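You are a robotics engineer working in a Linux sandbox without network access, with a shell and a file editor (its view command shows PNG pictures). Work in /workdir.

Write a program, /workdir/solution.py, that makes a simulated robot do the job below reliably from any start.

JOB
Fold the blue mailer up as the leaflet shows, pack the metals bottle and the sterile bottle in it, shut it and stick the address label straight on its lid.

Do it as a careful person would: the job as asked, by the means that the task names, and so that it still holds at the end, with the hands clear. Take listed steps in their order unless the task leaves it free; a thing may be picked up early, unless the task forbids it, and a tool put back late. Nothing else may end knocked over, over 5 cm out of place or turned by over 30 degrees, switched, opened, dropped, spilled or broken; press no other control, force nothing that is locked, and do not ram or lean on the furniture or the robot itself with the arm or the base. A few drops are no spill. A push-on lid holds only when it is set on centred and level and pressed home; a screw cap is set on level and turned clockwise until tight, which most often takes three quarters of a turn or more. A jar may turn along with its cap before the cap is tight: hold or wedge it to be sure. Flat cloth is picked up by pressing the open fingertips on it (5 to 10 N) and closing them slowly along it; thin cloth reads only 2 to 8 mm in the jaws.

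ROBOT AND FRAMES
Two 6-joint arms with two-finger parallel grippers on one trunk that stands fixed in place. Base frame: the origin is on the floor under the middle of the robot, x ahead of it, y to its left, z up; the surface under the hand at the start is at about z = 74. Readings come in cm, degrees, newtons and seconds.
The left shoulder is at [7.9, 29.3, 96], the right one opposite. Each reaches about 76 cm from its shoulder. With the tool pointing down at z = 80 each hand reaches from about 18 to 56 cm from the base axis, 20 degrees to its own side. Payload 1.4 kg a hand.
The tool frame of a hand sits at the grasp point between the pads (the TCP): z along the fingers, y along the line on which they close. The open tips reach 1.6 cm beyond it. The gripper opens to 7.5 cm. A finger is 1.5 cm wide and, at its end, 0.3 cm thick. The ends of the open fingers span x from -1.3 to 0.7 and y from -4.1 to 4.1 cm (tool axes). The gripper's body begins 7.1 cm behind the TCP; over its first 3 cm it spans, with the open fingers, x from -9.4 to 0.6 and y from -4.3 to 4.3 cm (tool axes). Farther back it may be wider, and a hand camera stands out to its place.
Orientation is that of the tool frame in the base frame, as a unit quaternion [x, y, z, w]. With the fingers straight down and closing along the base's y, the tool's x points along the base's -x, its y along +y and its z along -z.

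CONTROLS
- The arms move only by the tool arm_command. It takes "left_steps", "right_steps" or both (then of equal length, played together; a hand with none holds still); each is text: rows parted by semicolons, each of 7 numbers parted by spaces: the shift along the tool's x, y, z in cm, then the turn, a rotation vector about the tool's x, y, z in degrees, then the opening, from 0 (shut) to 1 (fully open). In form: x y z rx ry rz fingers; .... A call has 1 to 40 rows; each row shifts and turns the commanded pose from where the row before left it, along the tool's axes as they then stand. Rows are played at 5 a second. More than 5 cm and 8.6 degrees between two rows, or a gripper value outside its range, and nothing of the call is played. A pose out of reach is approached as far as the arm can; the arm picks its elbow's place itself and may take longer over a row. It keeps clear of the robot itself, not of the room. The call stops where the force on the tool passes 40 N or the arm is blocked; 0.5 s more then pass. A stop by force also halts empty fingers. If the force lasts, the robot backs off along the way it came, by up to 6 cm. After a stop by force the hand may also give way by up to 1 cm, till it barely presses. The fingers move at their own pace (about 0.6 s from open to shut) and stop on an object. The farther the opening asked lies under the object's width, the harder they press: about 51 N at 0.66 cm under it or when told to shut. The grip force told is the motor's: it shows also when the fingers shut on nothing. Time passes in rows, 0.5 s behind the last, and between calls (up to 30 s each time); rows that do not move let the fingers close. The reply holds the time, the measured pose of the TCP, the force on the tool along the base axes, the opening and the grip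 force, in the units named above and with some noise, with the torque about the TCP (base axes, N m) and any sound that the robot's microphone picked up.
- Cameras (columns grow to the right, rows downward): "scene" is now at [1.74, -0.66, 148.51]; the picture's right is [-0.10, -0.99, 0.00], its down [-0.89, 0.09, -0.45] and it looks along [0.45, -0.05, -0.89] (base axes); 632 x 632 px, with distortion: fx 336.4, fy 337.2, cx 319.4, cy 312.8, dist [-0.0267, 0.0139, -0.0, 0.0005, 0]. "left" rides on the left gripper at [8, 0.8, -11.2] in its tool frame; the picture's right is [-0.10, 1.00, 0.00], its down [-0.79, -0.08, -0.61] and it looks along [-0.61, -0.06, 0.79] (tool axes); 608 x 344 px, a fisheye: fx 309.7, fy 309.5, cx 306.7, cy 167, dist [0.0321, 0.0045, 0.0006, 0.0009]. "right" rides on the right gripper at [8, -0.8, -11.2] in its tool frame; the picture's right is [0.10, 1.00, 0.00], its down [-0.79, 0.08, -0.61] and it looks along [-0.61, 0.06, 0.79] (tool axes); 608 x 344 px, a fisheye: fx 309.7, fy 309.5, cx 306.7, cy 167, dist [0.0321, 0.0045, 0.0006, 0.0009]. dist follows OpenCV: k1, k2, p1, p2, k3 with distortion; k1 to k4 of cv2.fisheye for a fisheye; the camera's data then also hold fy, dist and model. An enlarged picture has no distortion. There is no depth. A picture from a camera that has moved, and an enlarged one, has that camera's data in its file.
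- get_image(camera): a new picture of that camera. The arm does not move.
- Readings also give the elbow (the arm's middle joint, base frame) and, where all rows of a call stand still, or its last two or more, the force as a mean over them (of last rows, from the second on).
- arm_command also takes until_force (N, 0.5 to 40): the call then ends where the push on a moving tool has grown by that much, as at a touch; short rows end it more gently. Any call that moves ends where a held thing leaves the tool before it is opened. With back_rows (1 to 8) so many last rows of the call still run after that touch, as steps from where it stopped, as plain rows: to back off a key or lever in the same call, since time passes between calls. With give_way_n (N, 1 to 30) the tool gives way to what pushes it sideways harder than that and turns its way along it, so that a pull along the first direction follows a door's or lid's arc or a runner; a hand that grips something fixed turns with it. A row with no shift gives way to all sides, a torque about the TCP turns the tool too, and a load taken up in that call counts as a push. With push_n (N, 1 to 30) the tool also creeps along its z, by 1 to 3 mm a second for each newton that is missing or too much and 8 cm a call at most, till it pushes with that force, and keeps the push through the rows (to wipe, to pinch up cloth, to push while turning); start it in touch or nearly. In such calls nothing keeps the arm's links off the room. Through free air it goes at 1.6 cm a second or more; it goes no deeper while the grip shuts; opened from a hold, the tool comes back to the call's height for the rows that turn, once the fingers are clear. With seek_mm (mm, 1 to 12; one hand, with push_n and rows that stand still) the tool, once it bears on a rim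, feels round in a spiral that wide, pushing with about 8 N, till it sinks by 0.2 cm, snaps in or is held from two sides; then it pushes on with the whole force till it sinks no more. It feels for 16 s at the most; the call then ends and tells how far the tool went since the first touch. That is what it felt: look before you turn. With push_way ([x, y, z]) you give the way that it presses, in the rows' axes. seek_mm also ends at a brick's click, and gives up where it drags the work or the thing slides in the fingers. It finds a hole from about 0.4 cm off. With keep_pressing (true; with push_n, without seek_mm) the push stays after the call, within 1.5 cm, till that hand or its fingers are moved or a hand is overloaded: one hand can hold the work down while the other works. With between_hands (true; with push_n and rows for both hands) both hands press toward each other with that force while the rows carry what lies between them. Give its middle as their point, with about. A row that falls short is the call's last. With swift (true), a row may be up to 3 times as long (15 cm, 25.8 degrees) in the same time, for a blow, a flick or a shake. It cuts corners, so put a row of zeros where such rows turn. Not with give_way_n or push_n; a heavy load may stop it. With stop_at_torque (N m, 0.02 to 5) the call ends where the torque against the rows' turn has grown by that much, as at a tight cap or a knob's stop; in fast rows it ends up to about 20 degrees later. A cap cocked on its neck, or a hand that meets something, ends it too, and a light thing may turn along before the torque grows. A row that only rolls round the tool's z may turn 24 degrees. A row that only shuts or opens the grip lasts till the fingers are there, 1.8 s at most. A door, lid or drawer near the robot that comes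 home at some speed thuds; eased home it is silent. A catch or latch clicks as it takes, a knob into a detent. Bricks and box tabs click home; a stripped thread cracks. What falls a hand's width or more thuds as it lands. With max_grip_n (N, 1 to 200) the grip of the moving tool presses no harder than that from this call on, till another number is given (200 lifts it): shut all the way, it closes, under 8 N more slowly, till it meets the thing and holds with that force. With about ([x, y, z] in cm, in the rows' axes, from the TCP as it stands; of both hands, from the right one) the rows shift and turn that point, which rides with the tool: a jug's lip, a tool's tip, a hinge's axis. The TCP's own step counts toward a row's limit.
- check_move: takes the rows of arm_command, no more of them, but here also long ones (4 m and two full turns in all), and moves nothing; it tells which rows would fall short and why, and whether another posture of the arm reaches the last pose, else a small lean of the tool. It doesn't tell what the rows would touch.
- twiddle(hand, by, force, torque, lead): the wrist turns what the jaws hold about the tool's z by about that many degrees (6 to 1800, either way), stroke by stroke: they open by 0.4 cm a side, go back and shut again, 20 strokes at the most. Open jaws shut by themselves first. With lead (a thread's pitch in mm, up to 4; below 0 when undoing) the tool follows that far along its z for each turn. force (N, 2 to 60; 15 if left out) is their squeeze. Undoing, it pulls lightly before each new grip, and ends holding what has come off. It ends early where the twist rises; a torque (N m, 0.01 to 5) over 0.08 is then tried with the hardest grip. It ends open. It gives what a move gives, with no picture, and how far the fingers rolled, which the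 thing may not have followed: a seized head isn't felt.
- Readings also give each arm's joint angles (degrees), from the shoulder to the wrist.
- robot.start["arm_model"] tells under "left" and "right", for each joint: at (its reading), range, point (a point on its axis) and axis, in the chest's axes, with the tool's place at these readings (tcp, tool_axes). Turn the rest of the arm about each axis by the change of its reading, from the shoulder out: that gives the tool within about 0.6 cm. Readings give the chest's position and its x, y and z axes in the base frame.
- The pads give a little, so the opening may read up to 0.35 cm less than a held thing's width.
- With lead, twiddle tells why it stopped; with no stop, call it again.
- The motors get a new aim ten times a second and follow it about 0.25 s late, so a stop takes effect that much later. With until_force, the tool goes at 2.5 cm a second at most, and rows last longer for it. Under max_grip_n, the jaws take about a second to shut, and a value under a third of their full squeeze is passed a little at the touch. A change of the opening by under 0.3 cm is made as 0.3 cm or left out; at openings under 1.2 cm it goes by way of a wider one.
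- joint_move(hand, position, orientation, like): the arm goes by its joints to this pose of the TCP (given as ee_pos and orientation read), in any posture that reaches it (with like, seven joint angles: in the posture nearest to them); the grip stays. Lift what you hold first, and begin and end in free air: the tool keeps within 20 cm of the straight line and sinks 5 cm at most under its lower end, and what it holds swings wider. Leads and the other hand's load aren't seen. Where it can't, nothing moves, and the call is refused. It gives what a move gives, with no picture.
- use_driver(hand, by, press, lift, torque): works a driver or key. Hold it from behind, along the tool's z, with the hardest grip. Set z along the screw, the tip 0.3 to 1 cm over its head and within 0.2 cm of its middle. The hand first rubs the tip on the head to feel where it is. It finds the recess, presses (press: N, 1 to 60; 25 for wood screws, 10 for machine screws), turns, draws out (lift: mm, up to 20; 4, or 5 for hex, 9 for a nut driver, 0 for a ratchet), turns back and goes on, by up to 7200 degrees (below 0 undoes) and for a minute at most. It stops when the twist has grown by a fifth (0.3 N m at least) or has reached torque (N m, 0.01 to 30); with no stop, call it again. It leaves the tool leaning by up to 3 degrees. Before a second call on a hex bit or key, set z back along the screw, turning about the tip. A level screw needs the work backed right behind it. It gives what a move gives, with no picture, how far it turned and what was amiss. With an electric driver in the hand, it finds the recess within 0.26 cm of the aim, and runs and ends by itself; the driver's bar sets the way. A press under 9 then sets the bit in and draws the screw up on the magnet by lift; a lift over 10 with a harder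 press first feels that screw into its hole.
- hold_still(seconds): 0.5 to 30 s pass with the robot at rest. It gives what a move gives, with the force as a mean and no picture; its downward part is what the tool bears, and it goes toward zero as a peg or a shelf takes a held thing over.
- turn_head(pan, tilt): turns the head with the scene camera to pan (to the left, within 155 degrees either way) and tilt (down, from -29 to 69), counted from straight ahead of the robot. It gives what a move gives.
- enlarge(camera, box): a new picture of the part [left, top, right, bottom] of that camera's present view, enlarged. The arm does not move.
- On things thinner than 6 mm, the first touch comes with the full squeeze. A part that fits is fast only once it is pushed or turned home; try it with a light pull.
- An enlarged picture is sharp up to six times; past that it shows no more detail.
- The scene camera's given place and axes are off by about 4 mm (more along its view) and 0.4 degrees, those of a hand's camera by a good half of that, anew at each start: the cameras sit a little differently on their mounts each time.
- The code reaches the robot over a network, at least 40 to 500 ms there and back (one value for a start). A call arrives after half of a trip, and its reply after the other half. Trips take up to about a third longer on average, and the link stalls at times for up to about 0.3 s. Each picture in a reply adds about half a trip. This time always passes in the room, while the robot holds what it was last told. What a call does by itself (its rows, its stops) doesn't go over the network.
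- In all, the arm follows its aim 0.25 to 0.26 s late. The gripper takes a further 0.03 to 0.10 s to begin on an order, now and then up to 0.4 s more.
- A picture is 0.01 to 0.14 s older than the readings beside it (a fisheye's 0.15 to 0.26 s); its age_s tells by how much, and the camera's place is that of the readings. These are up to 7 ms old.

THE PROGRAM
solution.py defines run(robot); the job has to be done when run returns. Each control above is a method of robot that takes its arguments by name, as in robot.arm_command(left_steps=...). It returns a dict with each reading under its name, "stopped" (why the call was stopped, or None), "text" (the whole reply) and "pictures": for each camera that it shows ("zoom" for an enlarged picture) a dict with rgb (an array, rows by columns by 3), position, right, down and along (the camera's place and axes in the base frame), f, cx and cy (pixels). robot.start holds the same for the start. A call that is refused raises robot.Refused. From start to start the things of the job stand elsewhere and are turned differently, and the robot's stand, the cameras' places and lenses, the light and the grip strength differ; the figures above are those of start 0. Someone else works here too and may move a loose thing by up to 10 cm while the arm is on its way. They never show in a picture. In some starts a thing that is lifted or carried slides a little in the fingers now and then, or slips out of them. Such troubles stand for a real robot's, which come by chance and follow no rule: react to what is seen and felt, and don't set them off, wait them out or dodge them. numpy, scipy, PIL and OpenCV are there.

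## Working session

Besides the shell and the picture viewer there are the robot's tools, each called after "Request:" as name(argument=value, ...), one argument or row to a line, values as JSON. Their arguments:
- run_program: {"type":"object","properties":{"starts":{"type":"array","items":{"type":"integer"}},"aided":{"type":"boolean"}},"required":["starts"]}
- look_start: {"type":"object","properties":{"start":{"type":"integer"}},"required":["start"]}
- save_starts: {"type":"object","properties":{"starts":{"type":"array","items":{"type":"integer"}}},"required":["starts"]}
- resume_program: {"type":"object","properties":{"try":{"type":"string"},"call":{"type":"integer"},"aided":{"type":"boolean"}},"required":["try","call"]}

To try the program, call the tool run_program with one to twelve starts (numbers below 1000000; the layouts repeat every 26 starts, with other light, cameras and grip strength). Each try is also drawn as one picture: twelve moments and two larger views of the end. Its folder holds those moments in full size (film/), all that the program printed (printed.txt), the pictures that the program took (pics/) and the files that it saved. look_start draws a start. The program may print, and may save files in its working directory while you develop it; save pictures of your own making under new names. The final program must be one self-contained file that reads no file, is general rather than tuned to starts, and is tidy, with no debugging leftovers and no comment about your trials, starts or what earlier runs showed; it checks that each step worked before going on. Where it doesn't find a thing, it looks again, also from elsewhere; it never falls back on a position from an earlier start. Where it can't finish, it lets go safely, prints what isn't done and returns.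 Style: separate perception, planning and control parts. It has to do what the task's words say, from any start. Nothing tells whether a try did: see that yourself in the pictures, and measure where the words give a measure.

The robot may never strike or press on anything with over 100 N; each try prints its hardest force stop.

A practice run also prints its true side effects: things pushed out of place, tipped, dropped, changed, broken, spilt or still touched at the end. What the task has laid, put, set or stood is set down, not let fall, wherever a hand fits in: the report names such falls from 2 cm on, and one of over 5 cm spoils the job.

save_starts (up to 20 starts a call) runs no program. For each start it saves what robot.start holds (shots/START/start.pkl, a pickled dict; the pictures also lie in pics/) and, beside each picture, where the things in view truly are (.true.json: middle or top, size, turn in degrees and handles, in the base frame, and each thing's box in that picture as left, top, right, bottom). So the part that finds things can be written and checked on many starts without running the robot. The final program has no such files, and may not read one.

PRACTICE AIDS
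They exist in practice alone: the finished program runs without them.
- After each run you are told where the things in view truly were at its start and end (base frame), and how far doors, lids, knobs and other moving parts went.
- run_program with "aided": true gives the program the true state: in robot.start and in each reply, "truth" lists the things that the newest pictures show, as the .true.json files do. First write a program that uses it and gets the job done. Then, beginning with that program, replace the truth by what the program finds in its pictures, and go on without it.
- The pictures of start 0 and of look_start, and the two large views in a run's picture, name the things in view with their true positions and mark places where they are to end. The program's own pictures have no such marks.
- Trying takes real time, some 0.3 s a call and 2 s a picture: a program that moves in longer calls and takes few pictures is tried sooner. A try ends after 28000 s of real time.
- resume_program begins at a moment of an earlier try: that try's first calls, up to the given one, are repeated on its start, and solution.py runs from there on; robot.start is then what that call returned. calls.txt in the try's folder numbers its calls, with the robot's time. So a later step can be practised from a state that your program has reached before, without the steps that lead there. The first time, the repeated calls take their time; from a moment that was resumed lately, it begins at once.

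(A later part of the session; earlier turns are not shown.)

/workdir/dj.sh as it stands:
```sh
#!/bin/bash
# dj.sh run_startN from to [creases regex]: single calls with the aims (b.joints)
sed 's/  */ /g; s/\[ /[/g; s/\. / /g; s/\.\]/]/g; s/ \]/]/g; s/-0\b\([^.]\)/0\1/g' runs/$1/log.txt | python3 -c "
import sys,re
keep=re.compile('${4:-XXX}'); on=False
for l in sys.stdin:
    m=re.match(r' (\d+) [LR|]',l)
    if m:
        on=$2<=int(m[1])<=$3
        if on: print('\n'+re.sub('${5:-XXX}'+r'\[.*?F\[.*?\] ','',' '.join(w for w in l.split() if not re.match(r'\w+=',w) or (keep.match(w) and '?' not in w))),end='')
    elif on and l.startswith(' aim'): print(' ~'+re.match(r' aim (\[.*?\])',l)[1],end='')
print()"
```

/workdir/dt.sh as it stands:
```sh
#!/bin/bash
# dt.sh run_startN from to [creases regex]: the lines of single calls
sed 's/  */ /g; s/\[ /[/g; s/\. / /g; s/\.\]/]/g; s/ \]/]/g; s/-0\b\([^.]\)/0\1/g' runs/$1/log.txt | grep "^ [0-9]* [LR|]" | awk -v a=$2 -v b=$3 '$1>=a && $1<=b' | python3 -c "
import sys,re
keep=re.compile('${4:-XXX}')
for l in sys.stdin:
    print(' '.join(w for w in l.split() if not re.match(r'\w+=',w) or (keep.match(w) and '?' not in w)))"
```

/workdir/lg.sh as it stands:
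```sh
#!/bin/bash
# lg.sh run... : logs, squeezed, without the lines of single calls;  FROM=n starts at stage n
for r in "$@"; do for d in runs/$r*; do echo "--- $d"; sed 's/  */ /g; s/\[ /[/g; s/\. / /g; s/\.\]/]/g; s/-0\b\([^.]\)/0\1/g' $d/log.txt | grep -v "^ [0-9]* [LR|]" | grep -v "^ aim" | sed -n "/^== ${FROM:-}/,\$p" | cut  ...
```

Request:
run_program(
  starts=[9,12,1,15],
  aided=true,
)

```text
start 9: the program ran to its end; ended at 1876 s after 851 calls; force stops 0; side effects: none; picture: runs/120_start9/film.png
truly, at the start (base frame, cm): blue mailer middle [49.9, -2.5, 74.1], turned 109.0 degrees; metals bottle middle [53.2, 35.5, 75.7], turned 3.0 degrees; blue mailer inside top [49.5, -2.7, 74.2], turned 109.0 degrees; sterile bottle middle [48.8, 25.1, 75.7], turned -111.0 degrees; address label middle [48.9, -29.6, 81.5], turned -120.0 degrees; blue mailer tuck flap middle [28.2, -9.8, 74.1], turned to -0.0 degrees (shut 90.0, open 0.0); blue mailer lid middle [35.2, -7.5, 74.1], turned to -0.0 degrees (shut 90.0, open 0.0); blue mailer left lid wing middle [38.4, -17.6, 74.1], turned to 0.0 degrees (shut 90.0, open 0.0); blue mailer back wall middle [42.5, -5.0, 74.1], turned to -0.0 degrees (shut 90.0, open 0.0); blue mailer right lid wing middle [31.6, 2.5, 74.1], turned to 0.0 degrees (shut 90.0, open 0.0); blue mailer left back ear middle [46.3, -16.0, 74.1], turned to 0.0 degrees (shut 90.0, open 0.0); blue mailer right back ear middle [38.9, 6.1, 74.1], turned to 0.0 degrees (shut 90.0, open 0.0); blue mailer left outer wall middle [53.7, -14.0, 74.1], turned to -0.0 degrees (shut 90.0, open 0.0); blue mailer left wall top middle [54.6, -16.6, 74.1], turned to 0.0 degrees (shut 90.0, open 0.0); blue mailer right outer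 wall middle [46.0, 8.9, 74.1], turned to 0.0 degrees (shut 90.0, open 0.0); blue mailer left inner wall middle [55.4, -19.2, 74.1], turned to 0.0 degrees (shut 90.0, open 0.0)
truly, at the end (base frame, cm): blue mailer middle [37.2, 14.0, 74.1], turned -97.0 degrees; metals bottle middle [39.0, 16.1, 75.9], turned 84.0 degrees; blue mailer inside top [37.6, 14.0, 74.2], turned -97.0 degrees; sterile bottle middle [38.0, 10.0, 75.9], turned 80.0 degrees; blue mailer right lid wing middle [38.5, 5.1, 84.0], turned to 92.5 degrees (shut 90.0, open 0.0); blue mailer right wall top middle [36.1, 4.7, 79.1], turned to 85.2 degrees (shut 90.0, open 0.0); blue mailer right outer wall middle [36.0, 4.5, 76.6], turned to 89.5 degrees (shut 90.0, open 0.0); blue mailer right inner wall middle [36.1, 5.0, 76.7], turned to 93.9 degrees (shut 90.0, open 0.0); blue mailer right front ear middle [33.1, 5.1, 76.4], turned to 89.5 degrees (shut 90.0, open 0.0); blue mailer left lid wing middle [40.6, 22.1, 84.0], turned to 100.2 degrees (shut 90.0, open 0.0); blue mailer left wall top middle [38.4, 23.3, 79.1], turned to 92.7 degrees (shut 90.0, open 0.0); blue mailer tuck flap middle [38.3, 13.9, 90.2], turned to 50.3 degrees (shut 90.0, open 0.0); blue mailer left front ear middle [35.4, 23.7, 76.4], turned to 89.5 degrees (shut 90.0, open 0.0); blue mailer left outer wall middle [38.4, 23.6, 76.6], turned to 89.5 degrees (shut 90.0, open 0.0); blue mailer lid middle [41.3, 13.5, 84.2], turned to 12.3 degrees (shut 90.0, open 0.0); blue mailer left inner wall middle [38.3, 23.0, 76.6], turned to 86.5 degrees (shut 90.0, open 0.0)
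truly, parts that move: blue mailer tuck flap turns from 90 (shut) to 0 (open) degrees: -0 at the start, -1.3 to 126.8 on the way, 50.3 at the end; blue mailer lid turns from 90 (shut) to 0 (open) degrees: -0 at the start, -6.7 to 32.1 on the way, 12.3 at the end; blue mailer left lid wing turns from 90 (shut) to 0 (open) degrees: 0 at the start, -1.4 to 172 on the way, 100.2 at the end; blue mailer back wall turns from 90 (shut) to 0 (open) degrees: -0 at the start, -0.3 to 157.2 on the way, 90.1 at the end; blue mailer right lid wing turns from 90 (shut) to 0 (open) degrees: 0 at the start, 0 to 172 on the way, 92.5 at the end; blue mailer left back ear turns from 90 (shut) to 0 (open) degrees: 0 at the start, -41.7 to 141.9 on the way, 89.5 at the end; blue mailer right back ear turns from 90 (shut) to 0 (open) degrees: 0 at the start, -41 to 149.1 on the way, 89.5 at the end; blue mailer left outer wall turns from 90 (shut) to 0 (open) degrees: -0 at the start, -5 to 90.6 on the way, 89.5 at the end
GAVE UP 8 shutting the lid #851 the lid does not stay shut

start 12: the program ran to its end; ended at 1158 s after 556 calls; force stops 2, the hardest at 45 N; side effects: none; picture: runs/120_start12/film.png
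truly, at the start (base frame, cm): blue mailer middle [33.8, -8.6, 74.1], turned -50.0 degrees; metals bottle middle [47.0, 21.2, 75.7], turned -152.0 degrees; blue mailer inside top [34.1, -8.3, 74.2], turned -50.0 degrees; sterile bottle middle [37.1, 40.9, 75.7], turned 29.0 degrees; address label middle [38.4, -35.5, 81.5], turned -71.0 degrees; blue mailer front wall middle [27.8, -13.5, 74.1], turned to 0.0 degrees (shut 90.0, open 0.0); blue mailer right front ear middle [35.4, -22.4, 74.1], turned to -0.0 degrees (shut 90.0, open 0.0); blue mailer right outer wall middle [41.5, -17.9, 74.1], turned to 0.0 degrees (shut 90.0, open 0.0); blue mailer left front ear middle [20.5, -4.5, 74.1], turned to -0.0 degrees (shut 90.0, open 0.0); blue mailer back wall middle [39.8, -3.6, 74.1], turned to -0.0 degrees (shut 90.0, open 0.0); blue mailer left outer wall middle [26.1, 0.7, 74.1], turned to -0.0 degrees (shut 90.0, open 0.0); blue mailer right wall top middle [43.3, -20.0, 74.1], turned to 0.0 degrees (shut 90.0, open 0.0); blue mailer right back ear middle [47.1, -12.6, 74.1], turned to 0.0 degrees (shut 90.0, open 0.0); blue mailer right inner wall middle [45.0, -22.0, 74.1], turned to 0.0 degrees (shut 90.0, open 0.0); blue mailer left wall top middle [24.3, 2.8, 74.1], turned to 0.0 degrees (shut 90.0, open 0.0); blue mailer left back ear middle [32.2, 5.3, 74.1], turned to 0.0 degrees (shut 90.0, open 0.0)
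truly, at the end (base frame, cm): blue mailer middle [30.7, 3.2, 74.1], turned -93.0 degrees; metals bottle middle [45.2, 51.9, 75.7], turned -90.0 degrees; blue mailer inside top [31.1, 3.1, 74.2], turned -93.0 degrees; sterile bottle middle [33.3, 52.0, 75.7], turned -89.0 degrees; address label middle [37.4, -33.7, 81.5], turned -82.0 degrees; blue mailer right lid wing middle [35.4, -7.7, 84.5], turned to 3.5 degrees (shut 90.0, open 0.0); blue mailer left lid wing middle [35.9, 13.4, 84.5], turned to 19.7 degrees (shut 90.0, open 0.0); blue mailer right wall top middle [30.3, -6.2, 79.1], turned to 96.3 degrees (shut 90.0, open 0.0); blue mailer right outer wall middle [30.2, -6.4, 76.6], turned to 89.5 degrees (shut 90.0, open 0.0); blue mailer right inner wall middle [30.3, -5.9, 76.6], turned to 83.5 degrees (shut 90.0, open 0.0); blue mailer left wall top middle [31.1, 12.5, 79.1], turned to 85.5 degrees (shut 90.0, open 0.0); label feeder middle [41.7, -33.1, 77.7], turned -82.0 degrees; blue mailer tuck flap middle [36.0, 2.9, 91.7], turned to 1.4 degrees (shut 90.0, open 0.0); blue mailer left outer wall middle [31.1, 12.8, 76.6], turned to 89.5 degrees (shut 90.0, open 0.0); blue mailer left inner wall middle [31.1, 12.2, 76.7], turned to 93.6 degrees (shut 90.0, open 0.0); blue mailer left back ear middle [34.2, 12.4, 76.5], turned to 89.5 degrees (shut 90.0, open 0.0)
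truly, parts that move: blue mailer front wall turns from 90 (shut) to 0 (open) degrees: 0 at the start, 0 to 157 on the way, 91.3 at the end; blue mailer right front ear turns from 90 (shut) to 0 (open) degrees: -0 at the start, -51.6 to 147.8 on the way, 89.5 at the end; blue mailer right outer wall turns from 90 (shut) to 0 (open) degrees: 0 at the start, -0.5 to 90.5 on the way, 89.5 at the end; blue mailer left front ear turns from 90 (shut) to 0 (open) degrees: -0 at the start, -51.6 to 150 on the way, 89.5 at the end; blue mailer back wall turns from 90 (shut) to 0 (open) degrees: -0 at the start, -0.2 to 153.4 on the way, 89.6 at the end; blue mailer left outer wall turns from 90 (shut) to 0 (open) degrees: -0 at the start, -6 to 90.6 on the way, 89.5 at the end; blue mailer right wall top turns from 90 (shut) to 0 (open) degrees: 0 at the start, 0 to 103.6 on the way, 96.3 at the end; blue mailer right back ear turns from 90 (shut) to 0 (open) degrees: 0 at the start, -26.7 to 143.7 on the way, 89.5 at the end
GAVE UP 6 folding the wings and the tuck flap #556 the lid's flaps do not stay in

start 1: the program ran to its end; ended at 1442 s after 671 calls; force stops 0; side effects: sk metals on the floor; sk microbes on the floor; picture: runs/120_start1/film.png
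truly, at the start (base frame, cm): blue mailer middle [45.6, -7.4, 74.1], turned -111.0 degrees; metals bottle middle [53.3, 21.8, 75.7], turned -35.0 degrees; blue mailer inside top [46.0, -7.6, 74.2], turned -111.0 degrees; sterile bottle middle [62.7, 16.3, 75.7], turned -4.0 degrees; address label middle [58.2, -35.3, 81.5], turned -103.0 degrees; blue mailer right front ear middle [34.2, -15.5, 74.1], turned to -0.0 degrees (shut 90.0, open 0.0); blue mailer right wall top middle [40.2, -21.2, 74.1], turned to 0.0 degrees (shut 90.0, open 0.0); blue mailer right inner wall middle [39.2, -23.7, 74.1], turned to 0.0 degrees (shut 90.0, open 0.0); blue mailer right outer wall middle [41.2, -18.7, 74.1], turned to 0.0 degrees (shut 90.0, open 0.0); blue mailer right back ear middle [48.5, -21.0, 74.1], turned to 0.0 degrees (shut 90.0, open 0.0); blue mailer front wall middle [38.4, -4.6, 74.1], turned to 0.0 degrees (shut 90.0, open 0.0); blue mailer back wall middle [52.9, -10.3, 74.1], turned to -0.0 degrees (shut 90.0, open 0.0); blue mailer right lid wing middle [56.3, -23.0, 74.1], turned to 0.0 degrees (shut 90.0, open 0.0); blue mailer lid middle [60.0, -13.1, 74.1], turned to -0.0 degrees (shut 90.0, open 0.0); blue mailer left front ear middle [42.7, 6.2, 74.1], turned to -0.0 degrees (shut 90.0, open 0.0); blue mailer left outer wall middle [50.0, 3.8, 74.1], turned to -0.0 degrees (shut 90.0, open 0.0)
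truly, at the end (base frame, cm): blue mailer middle [19.7, -13.9, 11.0], turned -125.0 degrees; metals bottle middle [37.1, -21.3, 1.7], turned -85.0 degrees; blue mailer inside top [19.6, -13.8, 10.6], turned -125.0 degrees; sterile bottle middle [36.4, -28.3, 1.7], turned 65.0 degrees; address label middle [58.2, -35.3, 81.5], turned -103.0 degrees; label feeder middle [62.4, -36.3, 77.7], turned -103.0 degrees
truly, parts that move: blue mailer right front ear turns from 90 (shut) to 0 (open) degrees: -0 at the start, -71.7 to 151.7 on the way, 89.5 at the end; blue mailer right wall top turns from 90 (shut) to 0 (open) degrees: 0 at the start, 0 to 88.7 on the way, 86.7 at the end; blue mailer right inner wall turns from 90 (shut) to 0 (open) degrees: 0 at the start, -0.1 to 125.6 on the way, 92.4 at the end; blue mailer right outer wall turns from 90 (shut) to 0 (open) degrees: 0 at the start, -2.5 to 90.6 on the way, 89.5 at the end; blue mailer right back ear turns from 90 (shut) to 0 (open) degrees: 0 at the start, -37 to 145.6 on the way, 89.5 at the end; blue mailer front wall turns from 90 (shut) to 0 (open) degrees: 0 at the start, 0 to 161.9 on the way, 90.5 at the end; blue mailer back wall turns from 90 (shut) to 0 (open) degrees: -0 at the start, -0.1 to 156.1 on the way, 90.8 at the end; blue mailer right lid wing turns from 90 (shut) to 0 (open) degrees: 0 at the start, 0 to 172 on the way, 92 at the end
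GAVE UP 8 shutting the lid #671 the mailer does not look as it should

start 15: the program ran to its end; ended at 305 s after 162 calls; force stops 0; side effects: none; picture: runs/120_start15/film.png
truly, at the start (base frame, cm): blue mailer middle [38.2, 12.6, 74.1], turned -179.0 degrees; metals bottle middle [36.5, 38.9, 75.7], turned 75.0 degrees; blue mailer inside top [38.3, 12.2, 74.2], turned -179.0 degrees; sterile bottle middle [27.1, 31.6, 75.7], turned -173.0 degrees; address label middle [51.7, -21.2, 81.5], turned -101.0 degrees; blue mailer right lid wing middle [28.0, -3.3, 74.1], turned to 0.0 degrees (shut 90.0, open 0.0); blue mailer right back ear middle [26.8, 4.7, 74.1], turned to 0.0 degrees (shut 90.0, open 0.0); blue mailer front wall middle [38.1, 20.4, 74.1], turned to 0.0 degrees (shut 90.0, open 0.0); blue mailer right front ear middle [26.4, 20.0, 74.1], turned to -0.0 degrees (shut 90.0, open 0.0); blue mailer lid middle [38.6, -2.9, 74.1], turned to -0.0 degrees (shut 90.0, open 0.0); blue mailer back wall middle [38.4, 4.8, 74.1], turned to -0.0 degrees (shut 90.0, open 0.0); blue mailer right outer wall middle [26.2, 12.3, 74.1], turned to -0.0 degrees (shut 90.0, open 0.0); blue mailer right wall top middle [23.4, 12.3, 74.1], turned to -0.0 degrees (shut 90.0, open 0.0); blue mailer tuck flap middle [38.8, -10.2, 74.1], turned to -0.0 degrees (shut 90.0, open 0.0); blue mailer right inner wall middle [20.7, 12.2, 74.1], turned to -0.0 degrees (shut 90.0, open 0.0); blue mailer left front ear middle [49.7, 20.5, 74.1], turned to -0.0 degrees (shut 90.0, open 0.0)
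truly, at the end (base frame, cm): blue mailer middle [46.3, 7.7, 74.1], turned 146.0 degrees; metals bottle middle [36.5, 38.9, 75.7], turned 75.0 degrees; blue mailer inside top [46.0, 7.4, 74.2], turned 146.0 degrees; sterile bottle middle [27.1, 31.6, 75.7], turned -173.0 degrees; address label middle [51.7, -21.2, 81.5], turned -101.0 degrees; blue mailer right inner wall middle [31.7, 17.4, 74.2], turned to 0.0 degrees (shut 90.0, open 0.0); blue mailer right front ear middle [40.8, 20.5, 74.1], turned to 0.4 degrees (shut 90.0, open 0.0); blue mailer right wall top middle [33.9, 15.9, 74.1], turned to 0.8 degrees (shut 90.0, open 0.0); blue mailer right outer wall middle [36.2, 14.4, 74.1], turned to 0.0 degrees (shut 90.0, open 0.0); blue mailer tuck flap middle [33.6, -11.4, 74.1], turned to 0.4 degrees (shut 90.0, open 0.0); blue mailer right back ear middle [32.4, 7.7, 74.1], turned to 0.4 degrees (shut 90.0, open 0.0); label feeder middle [56.0, -22.0, 77.7], turned -101.0 degrees; blue mailer left lid wing middle [46.4, -11.2, 74.1], turned to 0.5 degrees (shut 90.0, open 0.0); blue mailer front wall middle [50.6, 14.2, 74.1], turned to 0.1 degrees (shut 90.0, open 0.0); blue mailer lid middle [37.7, -5.2, 74.1], turned to 0.1 degrees (shut 90.0, open 0.0)
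truly, parts that move: blue mailer right lid wing turns from 90 (shut) to 0 (open) degrees: 0 at the start, 0 to 0.4 on the way, 0.4 at the end; blue mailer right back ear turns from 90 (shut) to 0 (open) degrees: 0 at the start, 0 to 0.5 on the way, 0.4 at the end; blue mailer front wall turns from 90 (shut) to 0 (open) degrees: 0 at the start, -0.2 to 0.1 on the way, 0.1 at the end; blue mailer right front ear turns from 90 (shut) to 0 (open) degrees: -0 at the start, -0 to 0.4 on the way, 0.4 at the end; blue mailer lid turns from 90 (shut) to 0 (open) degrees: -0 at the start, -0 to 0.1 on the way, 0.1 at the end; blue mailer back wall turns from 90 (shut) to 0 (open) degrees: -0 at the start, -0.2 to -0 on the way, -0.2 at the end; blue mailer right outer wall turns from 90 (shut) to 0 (open) degrees: -0 at the start, -0.1 to -0 on the way, 0 at the end; blue mailer right wall top turns from 90 (shut) to 0 (open) degrees: -0 at the start, -0 to 0.8 on the way, 0.8 at the end
GAVE UP 2 checking the arms against the blank #162 the left camera does not find the blank
```

```bash
cd /workdir; for d in runs/120*; do echo "$d: $(grep -c . $d/calls.txt) $(grep -E "GAVE|THROUGH|Error" $d/printed.txt | cut -c1-200)"; done
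```

```text
runs/120_start1: 671 GAVE UP 8 shutting the lid #671 the mailer does not look as it should
runs/120_start12: 556 GAVE UP 6 folding the wings and the tuck flap #556 the lid's flaps do not stay in
runs/120_start15: 162 GAVE UP 2 checking the arms against the blank #162 the left camera does not find the blank
runs/120_start9: 851 GAVE UP 8 shutting the lid #851 the lid does not stay shut
```

```bash
cd /workdir && W=120 ./lg.sh 120_start15 | head -40; W=130 FROM=6 ./lg.sh 120_start1/ 
```

```text
--- runs/120_start15
== 0 finding the things
 look#9 (39.0 13.1 -179)d[0.8 0.5]+0 ov0.98 
 label#10 exp [52.8 -21 260 ] 7.5 seen [52.6 -21.1 258.7] true [51.7, -21.2, 81.5] -101.0 0 on box [-12.9 34 7.5] 78
 find#10 label [53 -21 259] d [0.9 0.1] 0
 find#11 metals [37 40 76] d [0.5 0.6] 1
 find#12 sterile [28 32 -175] d [0.5 0.5] -2
 done #12 t0 cpu4
== 1 laying the blank square
 slide#12-22 14/14 -> [40 4 -78]
 look#25 (48.0 2.9 -28)d[0.6 -9.7]+126 ov0.81 
 look#29 (48.0 3.1 -33)d[0.6 -9.5]+121 ov0.81 
 slide#29-38 11/11 -> [40 4 -102]
 look#41 (37.1 4.2 -58)d[-3.9 -8.3]+123 ov0.81 
 look#45 (36.9 4.1 -59)d[-4.1 -8.4]+122 ov0.81 
 slide#45-54 7/7 -> [40 4 -102]
 look#57 (38.3 3.2 -91)d[-8 -4.5]+123 ov0.81 
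 look#61 (37.8 3.3 -92)d[-8.5 -4.4]+122 ov0.81 
 done #61 t0 cpu12
== 2 checking the arms against the blank
 look#62 (37.6 3.3 -92)d[-8.7 -4.4]+122 ov0.81 
 !calibrate#63-91: too few pictures show the blank
 look#96 (37.5 3.3 -92)d[-8.8 -4.4]+122 ov0.81 
 !calibrate#96-124: too few pictures show the blank
 look#129 (37.5 3.3 -92)d[-8.8 -4.4]+122 ov0.81 
 !calibrate#129-157: too few pictures show the blank
 look#162 (37.6 3.3 -92)d[-8.7 -4.4]+122 ov0.81 
GAVE UP the left camera does not find the blank
--- runs/120_start1/calls.txt
--- runs/120_start1/film
--- runs/120_start1/film.png
--- runs/120_start1/log.txt
--- runs/120_start1/look0009.pkl
--- runs/120_start1/look0024.pkl
--- runs/120_start1/look0036.pkl
--- runs/120_start1/look0048.pkl
--- runs/120_start1/look0060.pkl
--- runs/120_start1/look0063.pkl
--- runs/120_start1/look0095.pkl
--- runs/120_start1/look0125.pkl
--- runs/120_start1/look0137.pkl
--- runs/120_start1/look0148.pkl
--- runs/120_start1/look0159.pkl
--- runs/120_start1/look0170.pkl
--- runs/120_start1/look0181.pkl
--- runs/120_start1/look0192.pkl
--- runs/120_start1/look0220.pkl
--- runs/120_start1/look0247.pkl
--- runs/120_start1/look0263.pkl
--- runs/120_start1/look0294.pkl
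--- runs/120_start1/look0319.pkl
--- runs/120_start1/look0356.pkl
--- runs/120_start1/look0394.pkl
--- runs/120_start1/look0429.pkl
--- runs/120_start1/look0460.pkl
--- runs/120_start1/look0470.pkl
--- runs/120_start1/look0518.pkl
--- runs/120_start1/look0530.pkl
--- runs/120_start1/look0575.pkl
--- runs/120_start1/look0602.pkl
--- runs/120_start1/look0620.pkl
--- runs/120_start1/look0633.pkl
--- runs/120_start1/look0667.pkl
--- runs/120_start1/look0671.pkl
--- runs/120_start1/pics
--- runs/120_start1/printed.txt
--- runs/120_start1/side0521.pkl
--- runs/120_start1/side0578.pkl
--- runs/120_start1/side0623.pkl
--- runs/120_start1/solution.py
--- runs/120_start1/state0009.json
--- runs/120_start1/state0010.json
--- runs/120_start1/state0011.json
--- runs/120_start1/state0012.json
--- runs/120_start1/state0024.json
--- runs/120_start1/state0036.json
--- runs/120_start1/state0048.json
--- runs/120_start1/state0060.json
--- runs/120_start1/state0063.json
--- runs/120_start1/state0095.json
--- runs/120_start1/state0125.json
--- runs/120_start1/state0137.json
--- runs/120_start1/state0148.json
--- runs/120_start1/state0159.json
--- runs/120_start1/state0170.json
--- runs/120_start1/state0181.json
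--- runs/120_start1/state0192.json
--- runs/120_start1/state0209.json
--- runs/120_start1/state0220.json
--- runs/120_start1/state0247.json
--- runs/120_start1/state0263.json
--- runs/120_start1/state0294.json
--- runs/120_start1/state0319.json
--- runs/120_start1/state0356.json
--- runs/120_start1/state0394.json
--- runs/120_start1/state0429.json
--- runs/120_start1/state0460.json
--- runs/120_start1/state0470.json
--- runs/120_start1/state0518.json
--- runs/120_start1/state0521.json
--- runs/120_start1/state0530.json
--- runs/120_start1/state0575.json
--- runs/120_start1/state0578.json
--- runs/120_start1/state0583.json
--- runs/120_start1/state0584.json
--- runs/120_start1/state0600.json
--- runs/120_start1/state0601.json
--- runs/120_start1/state0602.json
--- runs/120_start1/state0618.json
--- runs/120_start1/state0619.json
--- runs/120_start1/state0620.json
--- runs/120_start1/state0623.json
--- runs/120_start1/state0633.json
--- runs/120_start1/state0667.json
--- runs/120_start1/state0671.jsonsed: can't read runs/120_start1/calls.txt/log.txt: Not a directory
sed: can't read runs/120_start1/film/log.txt: No such file or directory
sed: can't read runs/120_start1/film.png/log.txt: Not a directory
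sed: can't read runs/120_start1/log.txt/log.txt: Not a directory
sed: can't read runs/120_start1/look0009.pkl/log.txt: Not a directory
sed: can't read runs/120_start1/look0024.pkl/log.txt: Not a directory
sed: can't read runs/120_start1/look0036.pkl/log.txt: Not a directory
sed: can't read runs/120_start1/look0048.pkl/log.txt: Not a directory
sed: can't read runs/120_start1/look0060.pkl/log.txt: Not a directory
sed: can't read runs/120_start1/look0063.pkl/log.txt: Not a directory
sed: can't read runs/120_start1/look0095.pkl/log.txt: Not a directory
sed: can't read runs/120_start1/look0125.pkl/log.txt: Not a directory
sed: can't read runs/120_start1/look0137.pkl/log.txt: Not a directory
sed: can't read runs/120_start1/look0148.pkl/log.txt: Not a directory
sed: can't read runs/120_start1/look0159.pkl/log.txt: Not a directory
sed: can't read runs/120_start1/look0170.pkl/log.txt: Not a directory
sed: can't read runs/120_start1/look0181.pkl/log.txt: Not a directory
sed: can't read runs/120_start1/look0192.pkl/log.txt: Not a directory
sed: can't read runs/120_start1/look0220.pkl/log.txt: Not a directory
sed: can't read runs/120_start1/look0247.pkl/log.txt: Not a directory
sed: can't read runs/120_start1/look0263.pkl/log.txt: Not a directory
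sed: can't read runs/120_start1/look0294.pkl/log.txt: Not a directory
sed: can't read runs/120_start1/look0319.pkl/log.txt: Not a directory
sed: can't read runs/120_start1/look0356.pkl/log.txt: Not a directory
sed: can't read runs/120_start1/look0394.pkl/log.txt: Not a directory
sed: can't read runs/120_start1/look0429.pkl/log.txt: Not a directory
sed: can't read runs/120_start1/look0460.pkl/log.txt: Not a directory
sed: can't read runs/120_start1/look0470.pkl/log.txt: Not a directory
sed: can't read runs/120_start1/look0518.pkl/log.txt: Not a directory
sed: can't read runs/120_start1/look0530.pkl/log.txt: Not a directory
sed: can't read runs/120_start1/look0575.pkl/log.txt: Not a directory
sed: can't read runs/120_start1/look0602.pkl/log.txt: Not a directory
sed: can't read runs/120_start1/look0620.pkl/log.txt: Not a directory
sed: can't read runs/120_start1/look0633.pkl/log.txt: Not a directory
sed: can't read runs/120_start1/look0667.pkl/log.txt: Not a directory
sed: can't read runs/120_start1/look0671.pkl/log.txt: Not a directory
sed: can't read runs/120_start1/pics/log.txt: No such file or directory
sed: can't read runs/120_start1/printed.txt/log.txt: Not a directory
sed: can't read runs/120_start1/side0521.pkl/log.txt: Not a directory
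sed: can't read runs/120_start1/side0578.pkl/log.txt: Not a directory
sed: can't read runs/120_start1/side0623.pkl/log.txt: Not a directory
sed: can't read runs/120_start1/solution.py/log.txt: Not a directory
sed: can't read runs/120_start1/state0009.json/log.txt: Not a directory
sed: can't read runs/120_start1/state0010.json/log.txt: Not a directory
sed: can't read runs/120_start1/state0011.json/log.txt: Not a directory
sed: can't read runs/120_start1/state0012.json/log.txt: Not a directory
sed: can't read runs/120_start1/state0024.json/log.txt: Not a directory
sed: can't read runs/120_start1/state0036.json/log.txt: Not a directory
sed: can't read runs/120_start1/state0048.json/log.txt: Not a directory
sed: can't read runs/120_start1/state0060.json/log.txt: Not a directory
sed: can't read runs/120_start1/state0063.json/log.txt: Not a directory
sed: can't read runs/120_start1/state0095.json/log.txt: Not a directory
sed: can't read runs/120_start1/state0125.json/log.txt: Not a directory
sed: can't read runs/120_start1/state0137.json/log.txt: Not a directory
sed: can't read runs/120_start1/state0148.json/log.txt: Not a directory
sed: can't read runs/120_start1/state0159.json/log.txt: Not a directory
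sed: can't read runs/120_start1/state0170.json/log.txt: Not a directory
sed: can't read runs/120_start1/state0181.json/log.txt: Not a directory
sed: can't read runs/120_start1/state0192.json/log.txt: Not a directory
sed: can't read runs/120_start1/state0209.json/log.txt: Not a directory
sed: can't read runs/120_start1/state0220.json/log.txt: Not a directory
sed: can't read runs/120_start1/state0247.json/log.txt: Not a directory
sed: can't read runs/120_start1/state0263.json/log.txt: Not a directory
sed: can't read runs/120_start1/state0294.json/log.txt: Not a directory
sed: can't read runs/120_start1/state0319.json/log.txt: Not a directory
sed: can't read runs/120_start1/state0356.json/log.txt: Not a directory
sed: can't read runs/120_start1/state0394.json/log.txt: Not a directory
sed: can't read runs/120_start1/state0429.json/log.txt: Not a directory
sed: can't read runs/120_start1/state0460.json/log.txt: Not a directory
sed: can't read runs/120_start1/state0470.json/log.txt: Not a directory
sed: can't read runs/120_start1/state0518.json/log.txt: Not a directory
sed: can't read runs/120_start1/state0521.json/log.txt: Not a directory
sed: can't read runs/120_start1/state0530.json/log.txt: Not a directory
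sed: can't read runs/120_start1/state0575.json/log.txt: Not a directory
sed: can't read runs/120_start1/state0578.json/log.txt: Not a directory
sed: can't read runs/120_start1/state0583.json/log.txt: Not a directory
sed: can't read runs/120_start1/state0584.json/log.txt: Not a directory
sed: can't read runs/120_start1/state0600.json/log.txt: Not a directory
sed: can't read runs/120_start1/state0601.json/log.txt: Not a directory
sed: can't read runs/120_start1/state0602.json/log.txt: Not a directory
sed: can't read runs/120_start1/state0618.json/log.txt: Not a directory
sed: can't read runs/120_start1/state0619.json/log.txt: Not a directory
sed: can't read runs/120_start1/state0620.json/log.txt: Not a directory
sed: can't read runs/120_start1/state0623.json/log.txt: Not a directory
sed: can't read runs/120_start1/state0633.json/log.txt: Not a directory
sed: can't read runs/120_start1/state0667.json/log.txt: Not a directory
sed: can't read runs/120_start1/state0671.json/log.txt: Not a directory
```

```bash
cd /workdir && sed -i 's|for d in runs/$r\*; do|for d in $([ -d runs/$r ] \&\& echo runs/$r \|\| ls -d runs/${r}_*); do|' lg.sh && sed -i 's/| cut -c1-/| sed -E "s,[LR][FB]E=0\\(90\\) ?,,g" | cut -c1-/' lg.sh && ./dt.sh 120_start15 14 23 | cut -c1-120;  W=130 FROM=6 ./lg.sh 120_start1 | grep -v find; ./dj.sh 120_start1 624 672 'lid|tuck' | cut -c1-140 | sed -n '1,9p;12,50p'
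```

```text
14 L[-18.1 -4.7 11.6]0.0/40 <-15 F[-1 0 -1] R[2.8 6.6 11.4]0.0/39 <16 F[1 1 -1] | [0.9 0.5] 0
16 L[-18.2 -2.2 1.6]0.0/39 <-15 F[-1 0 2] R[3 9.9 1.6]0.0/39 <16 F[1 -1 2] | [0.9 0.5] 0
17 L[-18 -2.1 0.5]0.0/39 <-15 F[-3 0 14] R[2.7 9.5 1.5]0.0/39 <16 F[1 -1 14] | [0.9 0.5] 0
18 L[-18 -2.2 0.5]0.0/39 <-15 F[1 0 13] R[2.7 9.5 1.6]0.0/39 <16 F[0 0 7] | [0.9 0.5] 0
19 L[-18 -2.1 0.5]0.0/39 <-15 F[0 -1 13] R[2.7 9.5 1.6]0.0/39 <16 F[2 1 9] | [0.9 0.5] 0
20 L[3.2 -8.9 0.5]0.0/39 <-17 F[-6 -4 5] R[-11.6 10.4 1.2]0.0/39 <16 F[6 5 7] | [-8.2 0.7] 25
21 L[3.4 -8.8 0.5]0.0/39 <-17 F[-6 -4 5] R[-11.6 10.4 1.2]0.0/39 <16 F[7 3 7] | [-8.2 0.7] 25
22 L[-18.6 -3.8 10.3]0.0/39 <23 F[-2 0 -3] R[3.4 7.4 10.9]0.0/39 <19 F[0 6 0] | [-6.9 9] -76
23 R[3.4 7.3 10.9]0.0/39 <19 F[-2 5 0] | [-6.9 9] -76
--- runs/120_start1
== 6 folding the wings and the tuck flap
 tow#460-467 left -> [41 2 -90]
 look#470 (40.6 2.1 -90)d[-0.1 0.3]0 ov0.98 
 push_round#474-485 left tuck 0.0
 look#518 (37.6 2.6 -90)d[-0.1 0.3]+0 ov0.98 lid=-4? LW=11 RW=15
 side#521 lid=-4?(0) tuck=1?(-9)
 tow#521-528 right -> [42 2 -90]
 look#530 (41.8 1.9 -90)d[-0.1 0.3]+0 ov0.97 LW=11(3) RW=15(6)
 push_round#534-545 left tuck 0.0
 look#575 (44.3 1.1 -85)d[-0.1 0.3]+0 ov0.98 lid=-3? LW=104(110) RW=92
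 side#578 lid=-3(-2) tuck=69(63)
 done #578 t0 cpu15
== 7 packing the bottles
 carry#584-596 sterile left (40, 180, 15, 12) -> [45 -2 95]
 look#602 (44.4 0.9 -84)d[-0.2 0.4]+0 ov0.98 lid=-4?
 carry#602-614 metals left (40, 0, 0, 0) -> [44 4 -84]
 look#620 (44.7 1.0 -85)d[-0.1 0.3]0 ov0.98 lid=-4?
 done #620 t0 cpu6
== 8 shutting the lid
 side#623 lid=-4(-3) tuck=69(66)
 tow#623-630 right -> [44 0 -85]
 look#633 (43.7 0.1 -86)d[-0.1 0.3]+0 ov0.97 
 shut#633-664 right
 SOUND 666 heard: thud, thud
 look#667 (43.7 0.1 -86)d[20.5 16.6]+24 ov0.00 lid=13?(90)
 look#671 (100.6 20.2 171)d[80.9 34.1]-64 ov0.13 lid=13?(25)
GAVE UP the mailer does not look as it should

624 R[4.1 -4.8 9.5]4.7/0 <29 F[1 -1 -1] | [0.3 0] 0 lid=-4 tuck=69 ~[4.5 -5.3 8.7]
626 R[4.4 -5.4 2.6]4.7/0 <28 F[-1 0 2] | [0.3 0] 0 lid=-4 ~[4.5 -5.3 2.7]
627 R[4.5 -5.2 2.5]0.1/56 <28 F[-2 3 0] | [0.3 0] 0 lid=-4 ~[4.5 -5.3 2.7]
628 R[5.3 -6.3 2.5]0.1/55 <28 F[0 1 4] | [1.1 -1.1] 0 lid=-4 ~[5.5 -6.1 2.7]
629 R[4.5 -6 2.2]4.5/0 <27 F[1 -1 1] | [0.2 -0.2] -1 lid=-4 ~[4.4 -5.5 2.5]
630 R[4.4 -5.4 9.3]4.5/0 <27 F[0 -1 -2] | [0.2 -0.2] -1 lid=-4 tuck=69 ~[4.4 -5.5 9.5]
631 R[4.4 -5.3 9.3]4.5/0 <27 F[-1 0 -2] | [0.2 -0.2] -1 lid=-4 tuck=69 ~[-26.8 -8.8 17]
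632 | [0.2 -0.2] -1 tuck=69 ~[25 -13.1 17]
637 L[-2.1 6 2.8]4.8/0 <60 F[0 3 18] | [0.5 -0.5] 2 lid=-4 tuck=69 ~[-2.3 6 2.4]
638 L[-2.2 6.1 2.9]4.8/0 <61 F[4 5 14] | [0.5 -0.5] 2 lid=-4 tuck=69 ~[-2.1 6 2.8]
639 L[-2.1 6.1 2.9]4.8/0 <61 F[0 4 17] | [0.5 -0.5] 2 lid=-4 tuck=69 ~[-2.2 6.1 2.9]
640 L[-2.1 6 2.9]4.8/0 <62 F[-1 4 16] R[-4.5 6.9 23.8]4.8/0 <32 F[2 -3 -3] | [0.5 -0.6] 2 lid=-4 tuck=69 ~[-4.3 6.9 22.8]
641 L[-2.1 6 2.9]4.8/0 <62 F[3 4 16] R[-4.3 7 19.7]4.8/0 <31 F[-4 5 2] | [0.5 -0.6] 2 lid=-4 tuck=69 ~[-4.3 6.9 19.8]
642 L[-2.1 6 2.9]4.8/0 <62 F[1 4 16] R[-4.1 1.7 15.5]4.8/0 <30 F[-2 6 3] | [0.5 -0.6] 2 lid=14 tuck=88 ~[-4.3 1.1 15.5]
643 L[-2.1 6 2.9]4.8/0 <62 F[2 4 16] R[-4.4 1.2 15.4]4.8/0 <31 F[-1 4 2] | [0.5 -0.6] 2 lid=12 tuck=89 ~[-4.3 1.1 15.5]
644 L[-2.1 6 2.9]4.8/0 <62 F[1 4 16] R[-4.4 -1.5 11.2]5.7/0 <30 F[0 2 2] | [0.8 -2.6] 8 lid=5 tuck=69 ~[-4.3 -1.6 11.6]
645 L[-2.1 6 2.9]4.8/0 <62 F[1 4 16] R[-4.3 -1.7 10.3]6.4/0 <30 F[0 1 2] | [0.8 -2.7] 8 lid=4 tuck=69 ~[-4.3 -1.7 10.3]
646 L[-2.1 6 2.9]4.8/0 <62 F[1 4 16] R[-4.4 -0.3 9.7]6.3/0 <31 F[3 -5 1] | [0.8 -2.7] 8 lid=2 tuck=72 ~[-4.3 -1.1 9.4]
647 L[-2.1 6 3]4.8/0 <62 F[1 5 16] R[-4.6 0.1 9.8]6.3/0 <31 F[0 -1 2] | [0.8 -2.7] 8 lid=2 tuck=69 ~[-4.3 -1.1 9.4]
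648 L[-2.1 6 3]4.8/0 <62 F[1 4 17] R[-4.6 -0.1 9.7]6.3/0 <31 F[-2 1 2] | [0.8 -2.7] 8 lid=3 tuck=71 ~[-4.3 -1.1 9.4]
649 L[-2.1 6 3]4.8/0 <62 F[1 3 16] R[-4.5 -0.1 9.5]6.3/0 <31 F[2 -4 2] | [0.8 -2.7] 8 lid=3 tuck=73 ~[-4.3 -0.6 8.7]
650 L[-2.1 6 3]4.8/0 <62 F[2 4 16] R[-4.4 -0.2 9.1]6.3/0 <31 F[2 -4 0] | [0.8 -2.7] 8 lid=3 tuck=82 ~[-4.3 -0.6 8.7]
651 L[-2.1 6 3]4.8/0 <62 F[1 4 16] R[-4 -1.1 8.1]6.1/0 <30 F[-3 4 2] | [0.9 -2.7] 8 lid=13 tuck=88 ~[-4.3 -1.2 7.8]
652 L[-2.1 6 3]4.8/0 <62 F[2 4 16] R[-3.9 -1.2 7.6]5.4/1 <31 F[0 3 3] | [0.8 -2.6] 8 lid=18 tuck=92 ~[-4.3 -1.8 6.8]
653 L[-2.1 6 3]4.8/0 <62 F[1 3 16] R[-4 -1.1 7.6]5.4/1 <31 F[-1 2 5] | [0.8 -2.6] 8 lid=18 tuck=92 ~[-4.3 -1.8 6.8]
654 L[-2.1 6 3]4.8/0 <62 F[1 2 15] R[-4 -1.1 7.6]5.4/0 <31 F[1 1 7] | [0.8 -2.6] 8 lid=18 tuck=93 ~[-4.3 -1.8 6.8]
655 L[-2.1 6 3]4.8/0 <62 F[2 3 16] R[-4.8 -1.7 6.9]5.1/1 <34 F[0 2 5] | [-0.1 -2] 8 lid=28 tuck=87 ~[-4.3 -2.1 6]
656 L[-2.1 6 3]4.8/0 <62 F[1 3 15] R[-4.8 -1.7 6.9]5.1/0 <34 F[1 1 6] | [-0.1 -2] 8 lid=29 tuck=87 ~[-4.3 -2.1 6]
657 L[-2.1 6 3]4.8/0 <62 F[2 4 16] R[-4.8 -1.7 6.8]5.1/1 <34 F[0 0 5] | [-0.1 -2] 8 lid=29 tuck=87 ~[-4.3 -2.1 6]
658 L[-2.1 6 3]4.8/0 <62 F[0 3 17] R[-4.9 -0.2 7.6]5.1/1 <32 F[2 -4 5] | [-0.1 -1] 9 lid=23 tuck=87 ~[-4.3 -2.5 6.2]
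659 L[-2.1 6 3]4.8/0 <62 F[0 3 16] R[-4.9 -0.4 8]6.2/2 <31 F[1 -3 8] | [0.1 -0.8] 10 lid=17 tuck=85 ~[-4.3 -3.2 6.2]
660 L[-2.1 6 3]4.8/0 <62 F[2 4 16] R[-5 -0.8 8.1]7.5/1 <31 F[2 -5 10] | [0.1 -0.8] 11 lid=16 tuck=85 ~[-4.3 -4 5.8]
661 L[-2.1 6 3]4.8/0 <62 F[2 4 16] R[-5.1 -0.5 8.2]7.5/0 <31 F[2 -4 13] | [0.1 -0.7] 11 lid=19 tuck=85 ~[-4.3 -4.1 5.5]
662 L[-2.1 6 2.9]4.8/0 <62 F[1 4 15] R[-5.2 -0.4 8.4]7.5/0 <31 F[-1 -2 20] | [0.1 -0.7] 11 lid=19 tuck=85 ~[-4.3 -4.1 5.4]
663 L[-2.1 6 3]4.8/0 <62 F[1 4 16] R[-4.3 -4 11.1]7.5/0 <30 F[1 0 -2] | [1.5 -2.9] 23 lid=13 tuck=69 ~[-4.3 -4.1 11.4]
664 L[-10.6 8.6 5.8]5.0/0 <62 F[1 -7 2] R[-4.3 -4 11.2]7.5/0 <30 F[0 0 -2] | [1.5 -2.9] 23 lid=13 tuck=69 ~[-10.1 9 6]
665 R[-4.3 -4 11.3]7.5/0 <30 F[-1 0 -2] | [1.5 -2.9] 23 lid=13 tuck=69 ~[-26.7 -8.7 17]
666 | [22.2 -21.9] -1 ~[25.1 -12.6 17]
668 | [12.2 -25] -39 ~[-41.2 -15.7 24]
669 | [12.2 -25] -39 ~[38.6 -21.7 24]
```

```bash
cd /workdir && wc -l p/*.py && FROM=6 ./lg.sh 120_start9
```

```text
   393 p/10_geometry.py
   488 p/20_perception.py
   770 p/30_planning.py
   254 p/40_control.py
    59 p/45_scene.py
   338 p/48_hands.py
   384 p/50_job.py
  2686 total
--- runs/120_start9
== 6 folding the wings and the tuck flap
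 tow#596-603 left -> [38 6 -91]
 look#606 (37.4 5.7 -91)d[-0.1 0.3]+0 ov0.97 
 push_round#610-621 left tuck 0.0
 LACK right 0.0 [50 -12 84] 3.4 -0.5
 look#649 (39.9 5.4 -88)d[-0.1 0.2]+0 ov0.97 lid=-1? LW=104(109) RW=93
 side#652 lid=-1?(0) tuck=65(60)
 done #652 t0 cpu8
== 7 packing the bottles
 find#657 metals [55 52 -95] d [0.1 0.3] -5
 find#658 sterile [52 40 -91] d [0.1 0.4] 0
 carry#658-670 sterile left (15, 0, 0, 0) -> [43 52 -120]
 find#674 metals [55 52 -93] d [0 0.2] -3
 find#675 sterile [44 52 -124] d [0 0.2] -5
 look#676 (39.9 5.4 -88)d[-0.1 0.2]0 ov0.97 lid=-1?
 carry#676-688 sterile left (34, 180, -30, 0) -> [40 3 92]
 find#692 metals [55 52 -94] d [0 0.2] -4
 find#693 sterile [40 2 93] d [-0.1 0.3] 0
 look#694 (39.9 5.4 -88)d[-0.1 0.3]+0 ov0.97 lid=-1?
 carry#694-706 metals left (15, 0, 0, 0) -> [43 52 -120]
 find#710 metals [43 52 -124] d [0 0.3] -5
 find#711 sterile [40 2 93] d [-0.1 0.3] 0
 look#712 (39.9 5.4 -88)d[-0.1 0.3]+0 ov0.97 lid=-1?
 carry#712-724 metals left (34, 180, -30, 0) -> [40 8 92]
 find#728 metals [41 8 91] d [-0.1 0.2] -1
 find#729 sterile [40 2 93] d [-0.2 0.3] 0
 look#730 (40.0 5.5 -88)d[0 0.3]+0 ov0.97 lid=-1? LW=100(109)
 done #730 t0 cpu14
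== 8 shutting the lid
 side#733 lid=-1(0) tuck=61(57)
 shut#733-762 left
 look#765 (34.4 9.1 -94)d[0 0.4]0 ov0.96 lid=14 LW=100(92)
 side#768 lid=14(16) tuck=65(51)
 LACK left 0.0 [29 14 83] 8.7 -1.0
 tow#768-775 left -> [39 10 -94]
 look#778 (37.8 9.8 -96)d[-0.1 0.3]+0 ov0.96 LW=100(92)
 STOP 801 stopped in row 3 (left hand): the held thing left the tool; the commanded pose is now the measured one
 shut#778-811 left
 look#814 (33.4 13.0 -100)d[0 0.3]+0 ov0.97 lid=16 LW=100(92)
 side#817 lid=16(18) tuck=65(54)
 LACK left 0.0 [29 18 83] 8.9 -1.3
 tow#817-824 left -> [39 14 -90]
 look#827 (38.0 14.3 -94)d[-0.1 0.3]-1 ov0.96 LW=100(92)
 STOP 831 stopped in row 7 (right hand): the arm was blocked (hand on something outside); the commanded pose is now the 
 !pin#827-831: stopped in row 7 (right hand): the arm was blocked (hand on something outside); 
 !shut#827-831: stopped in row 7 (right hand): the arm was blocked (hand on something outside); 
 look#836 (37.5 14.3 -95)d[-0.1 0.3]0 ov0.96 lid=12 LW=100(92)
 side#839 lid=12(12) tuck=50(39)
 STOP 843 stopped in row 7 (right hand): the arm was blocked (hand on something outside); the commanded pose is now the 
 !pin#839-843: stopped in row 7 (right hand): the arm was blocked (hand on something outside); 
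 !shut#839-843: stopped in row 7 (right hand): the arm was blocked (hand on something outside); 
 look#848 (37.2 14.4 -97)d[0 0.4]0 ov0.96 lid=12 LW=100(92)
 side#851 lid=12(14) tuck=50(39)
GAVE UP the lid does not stay shut
```

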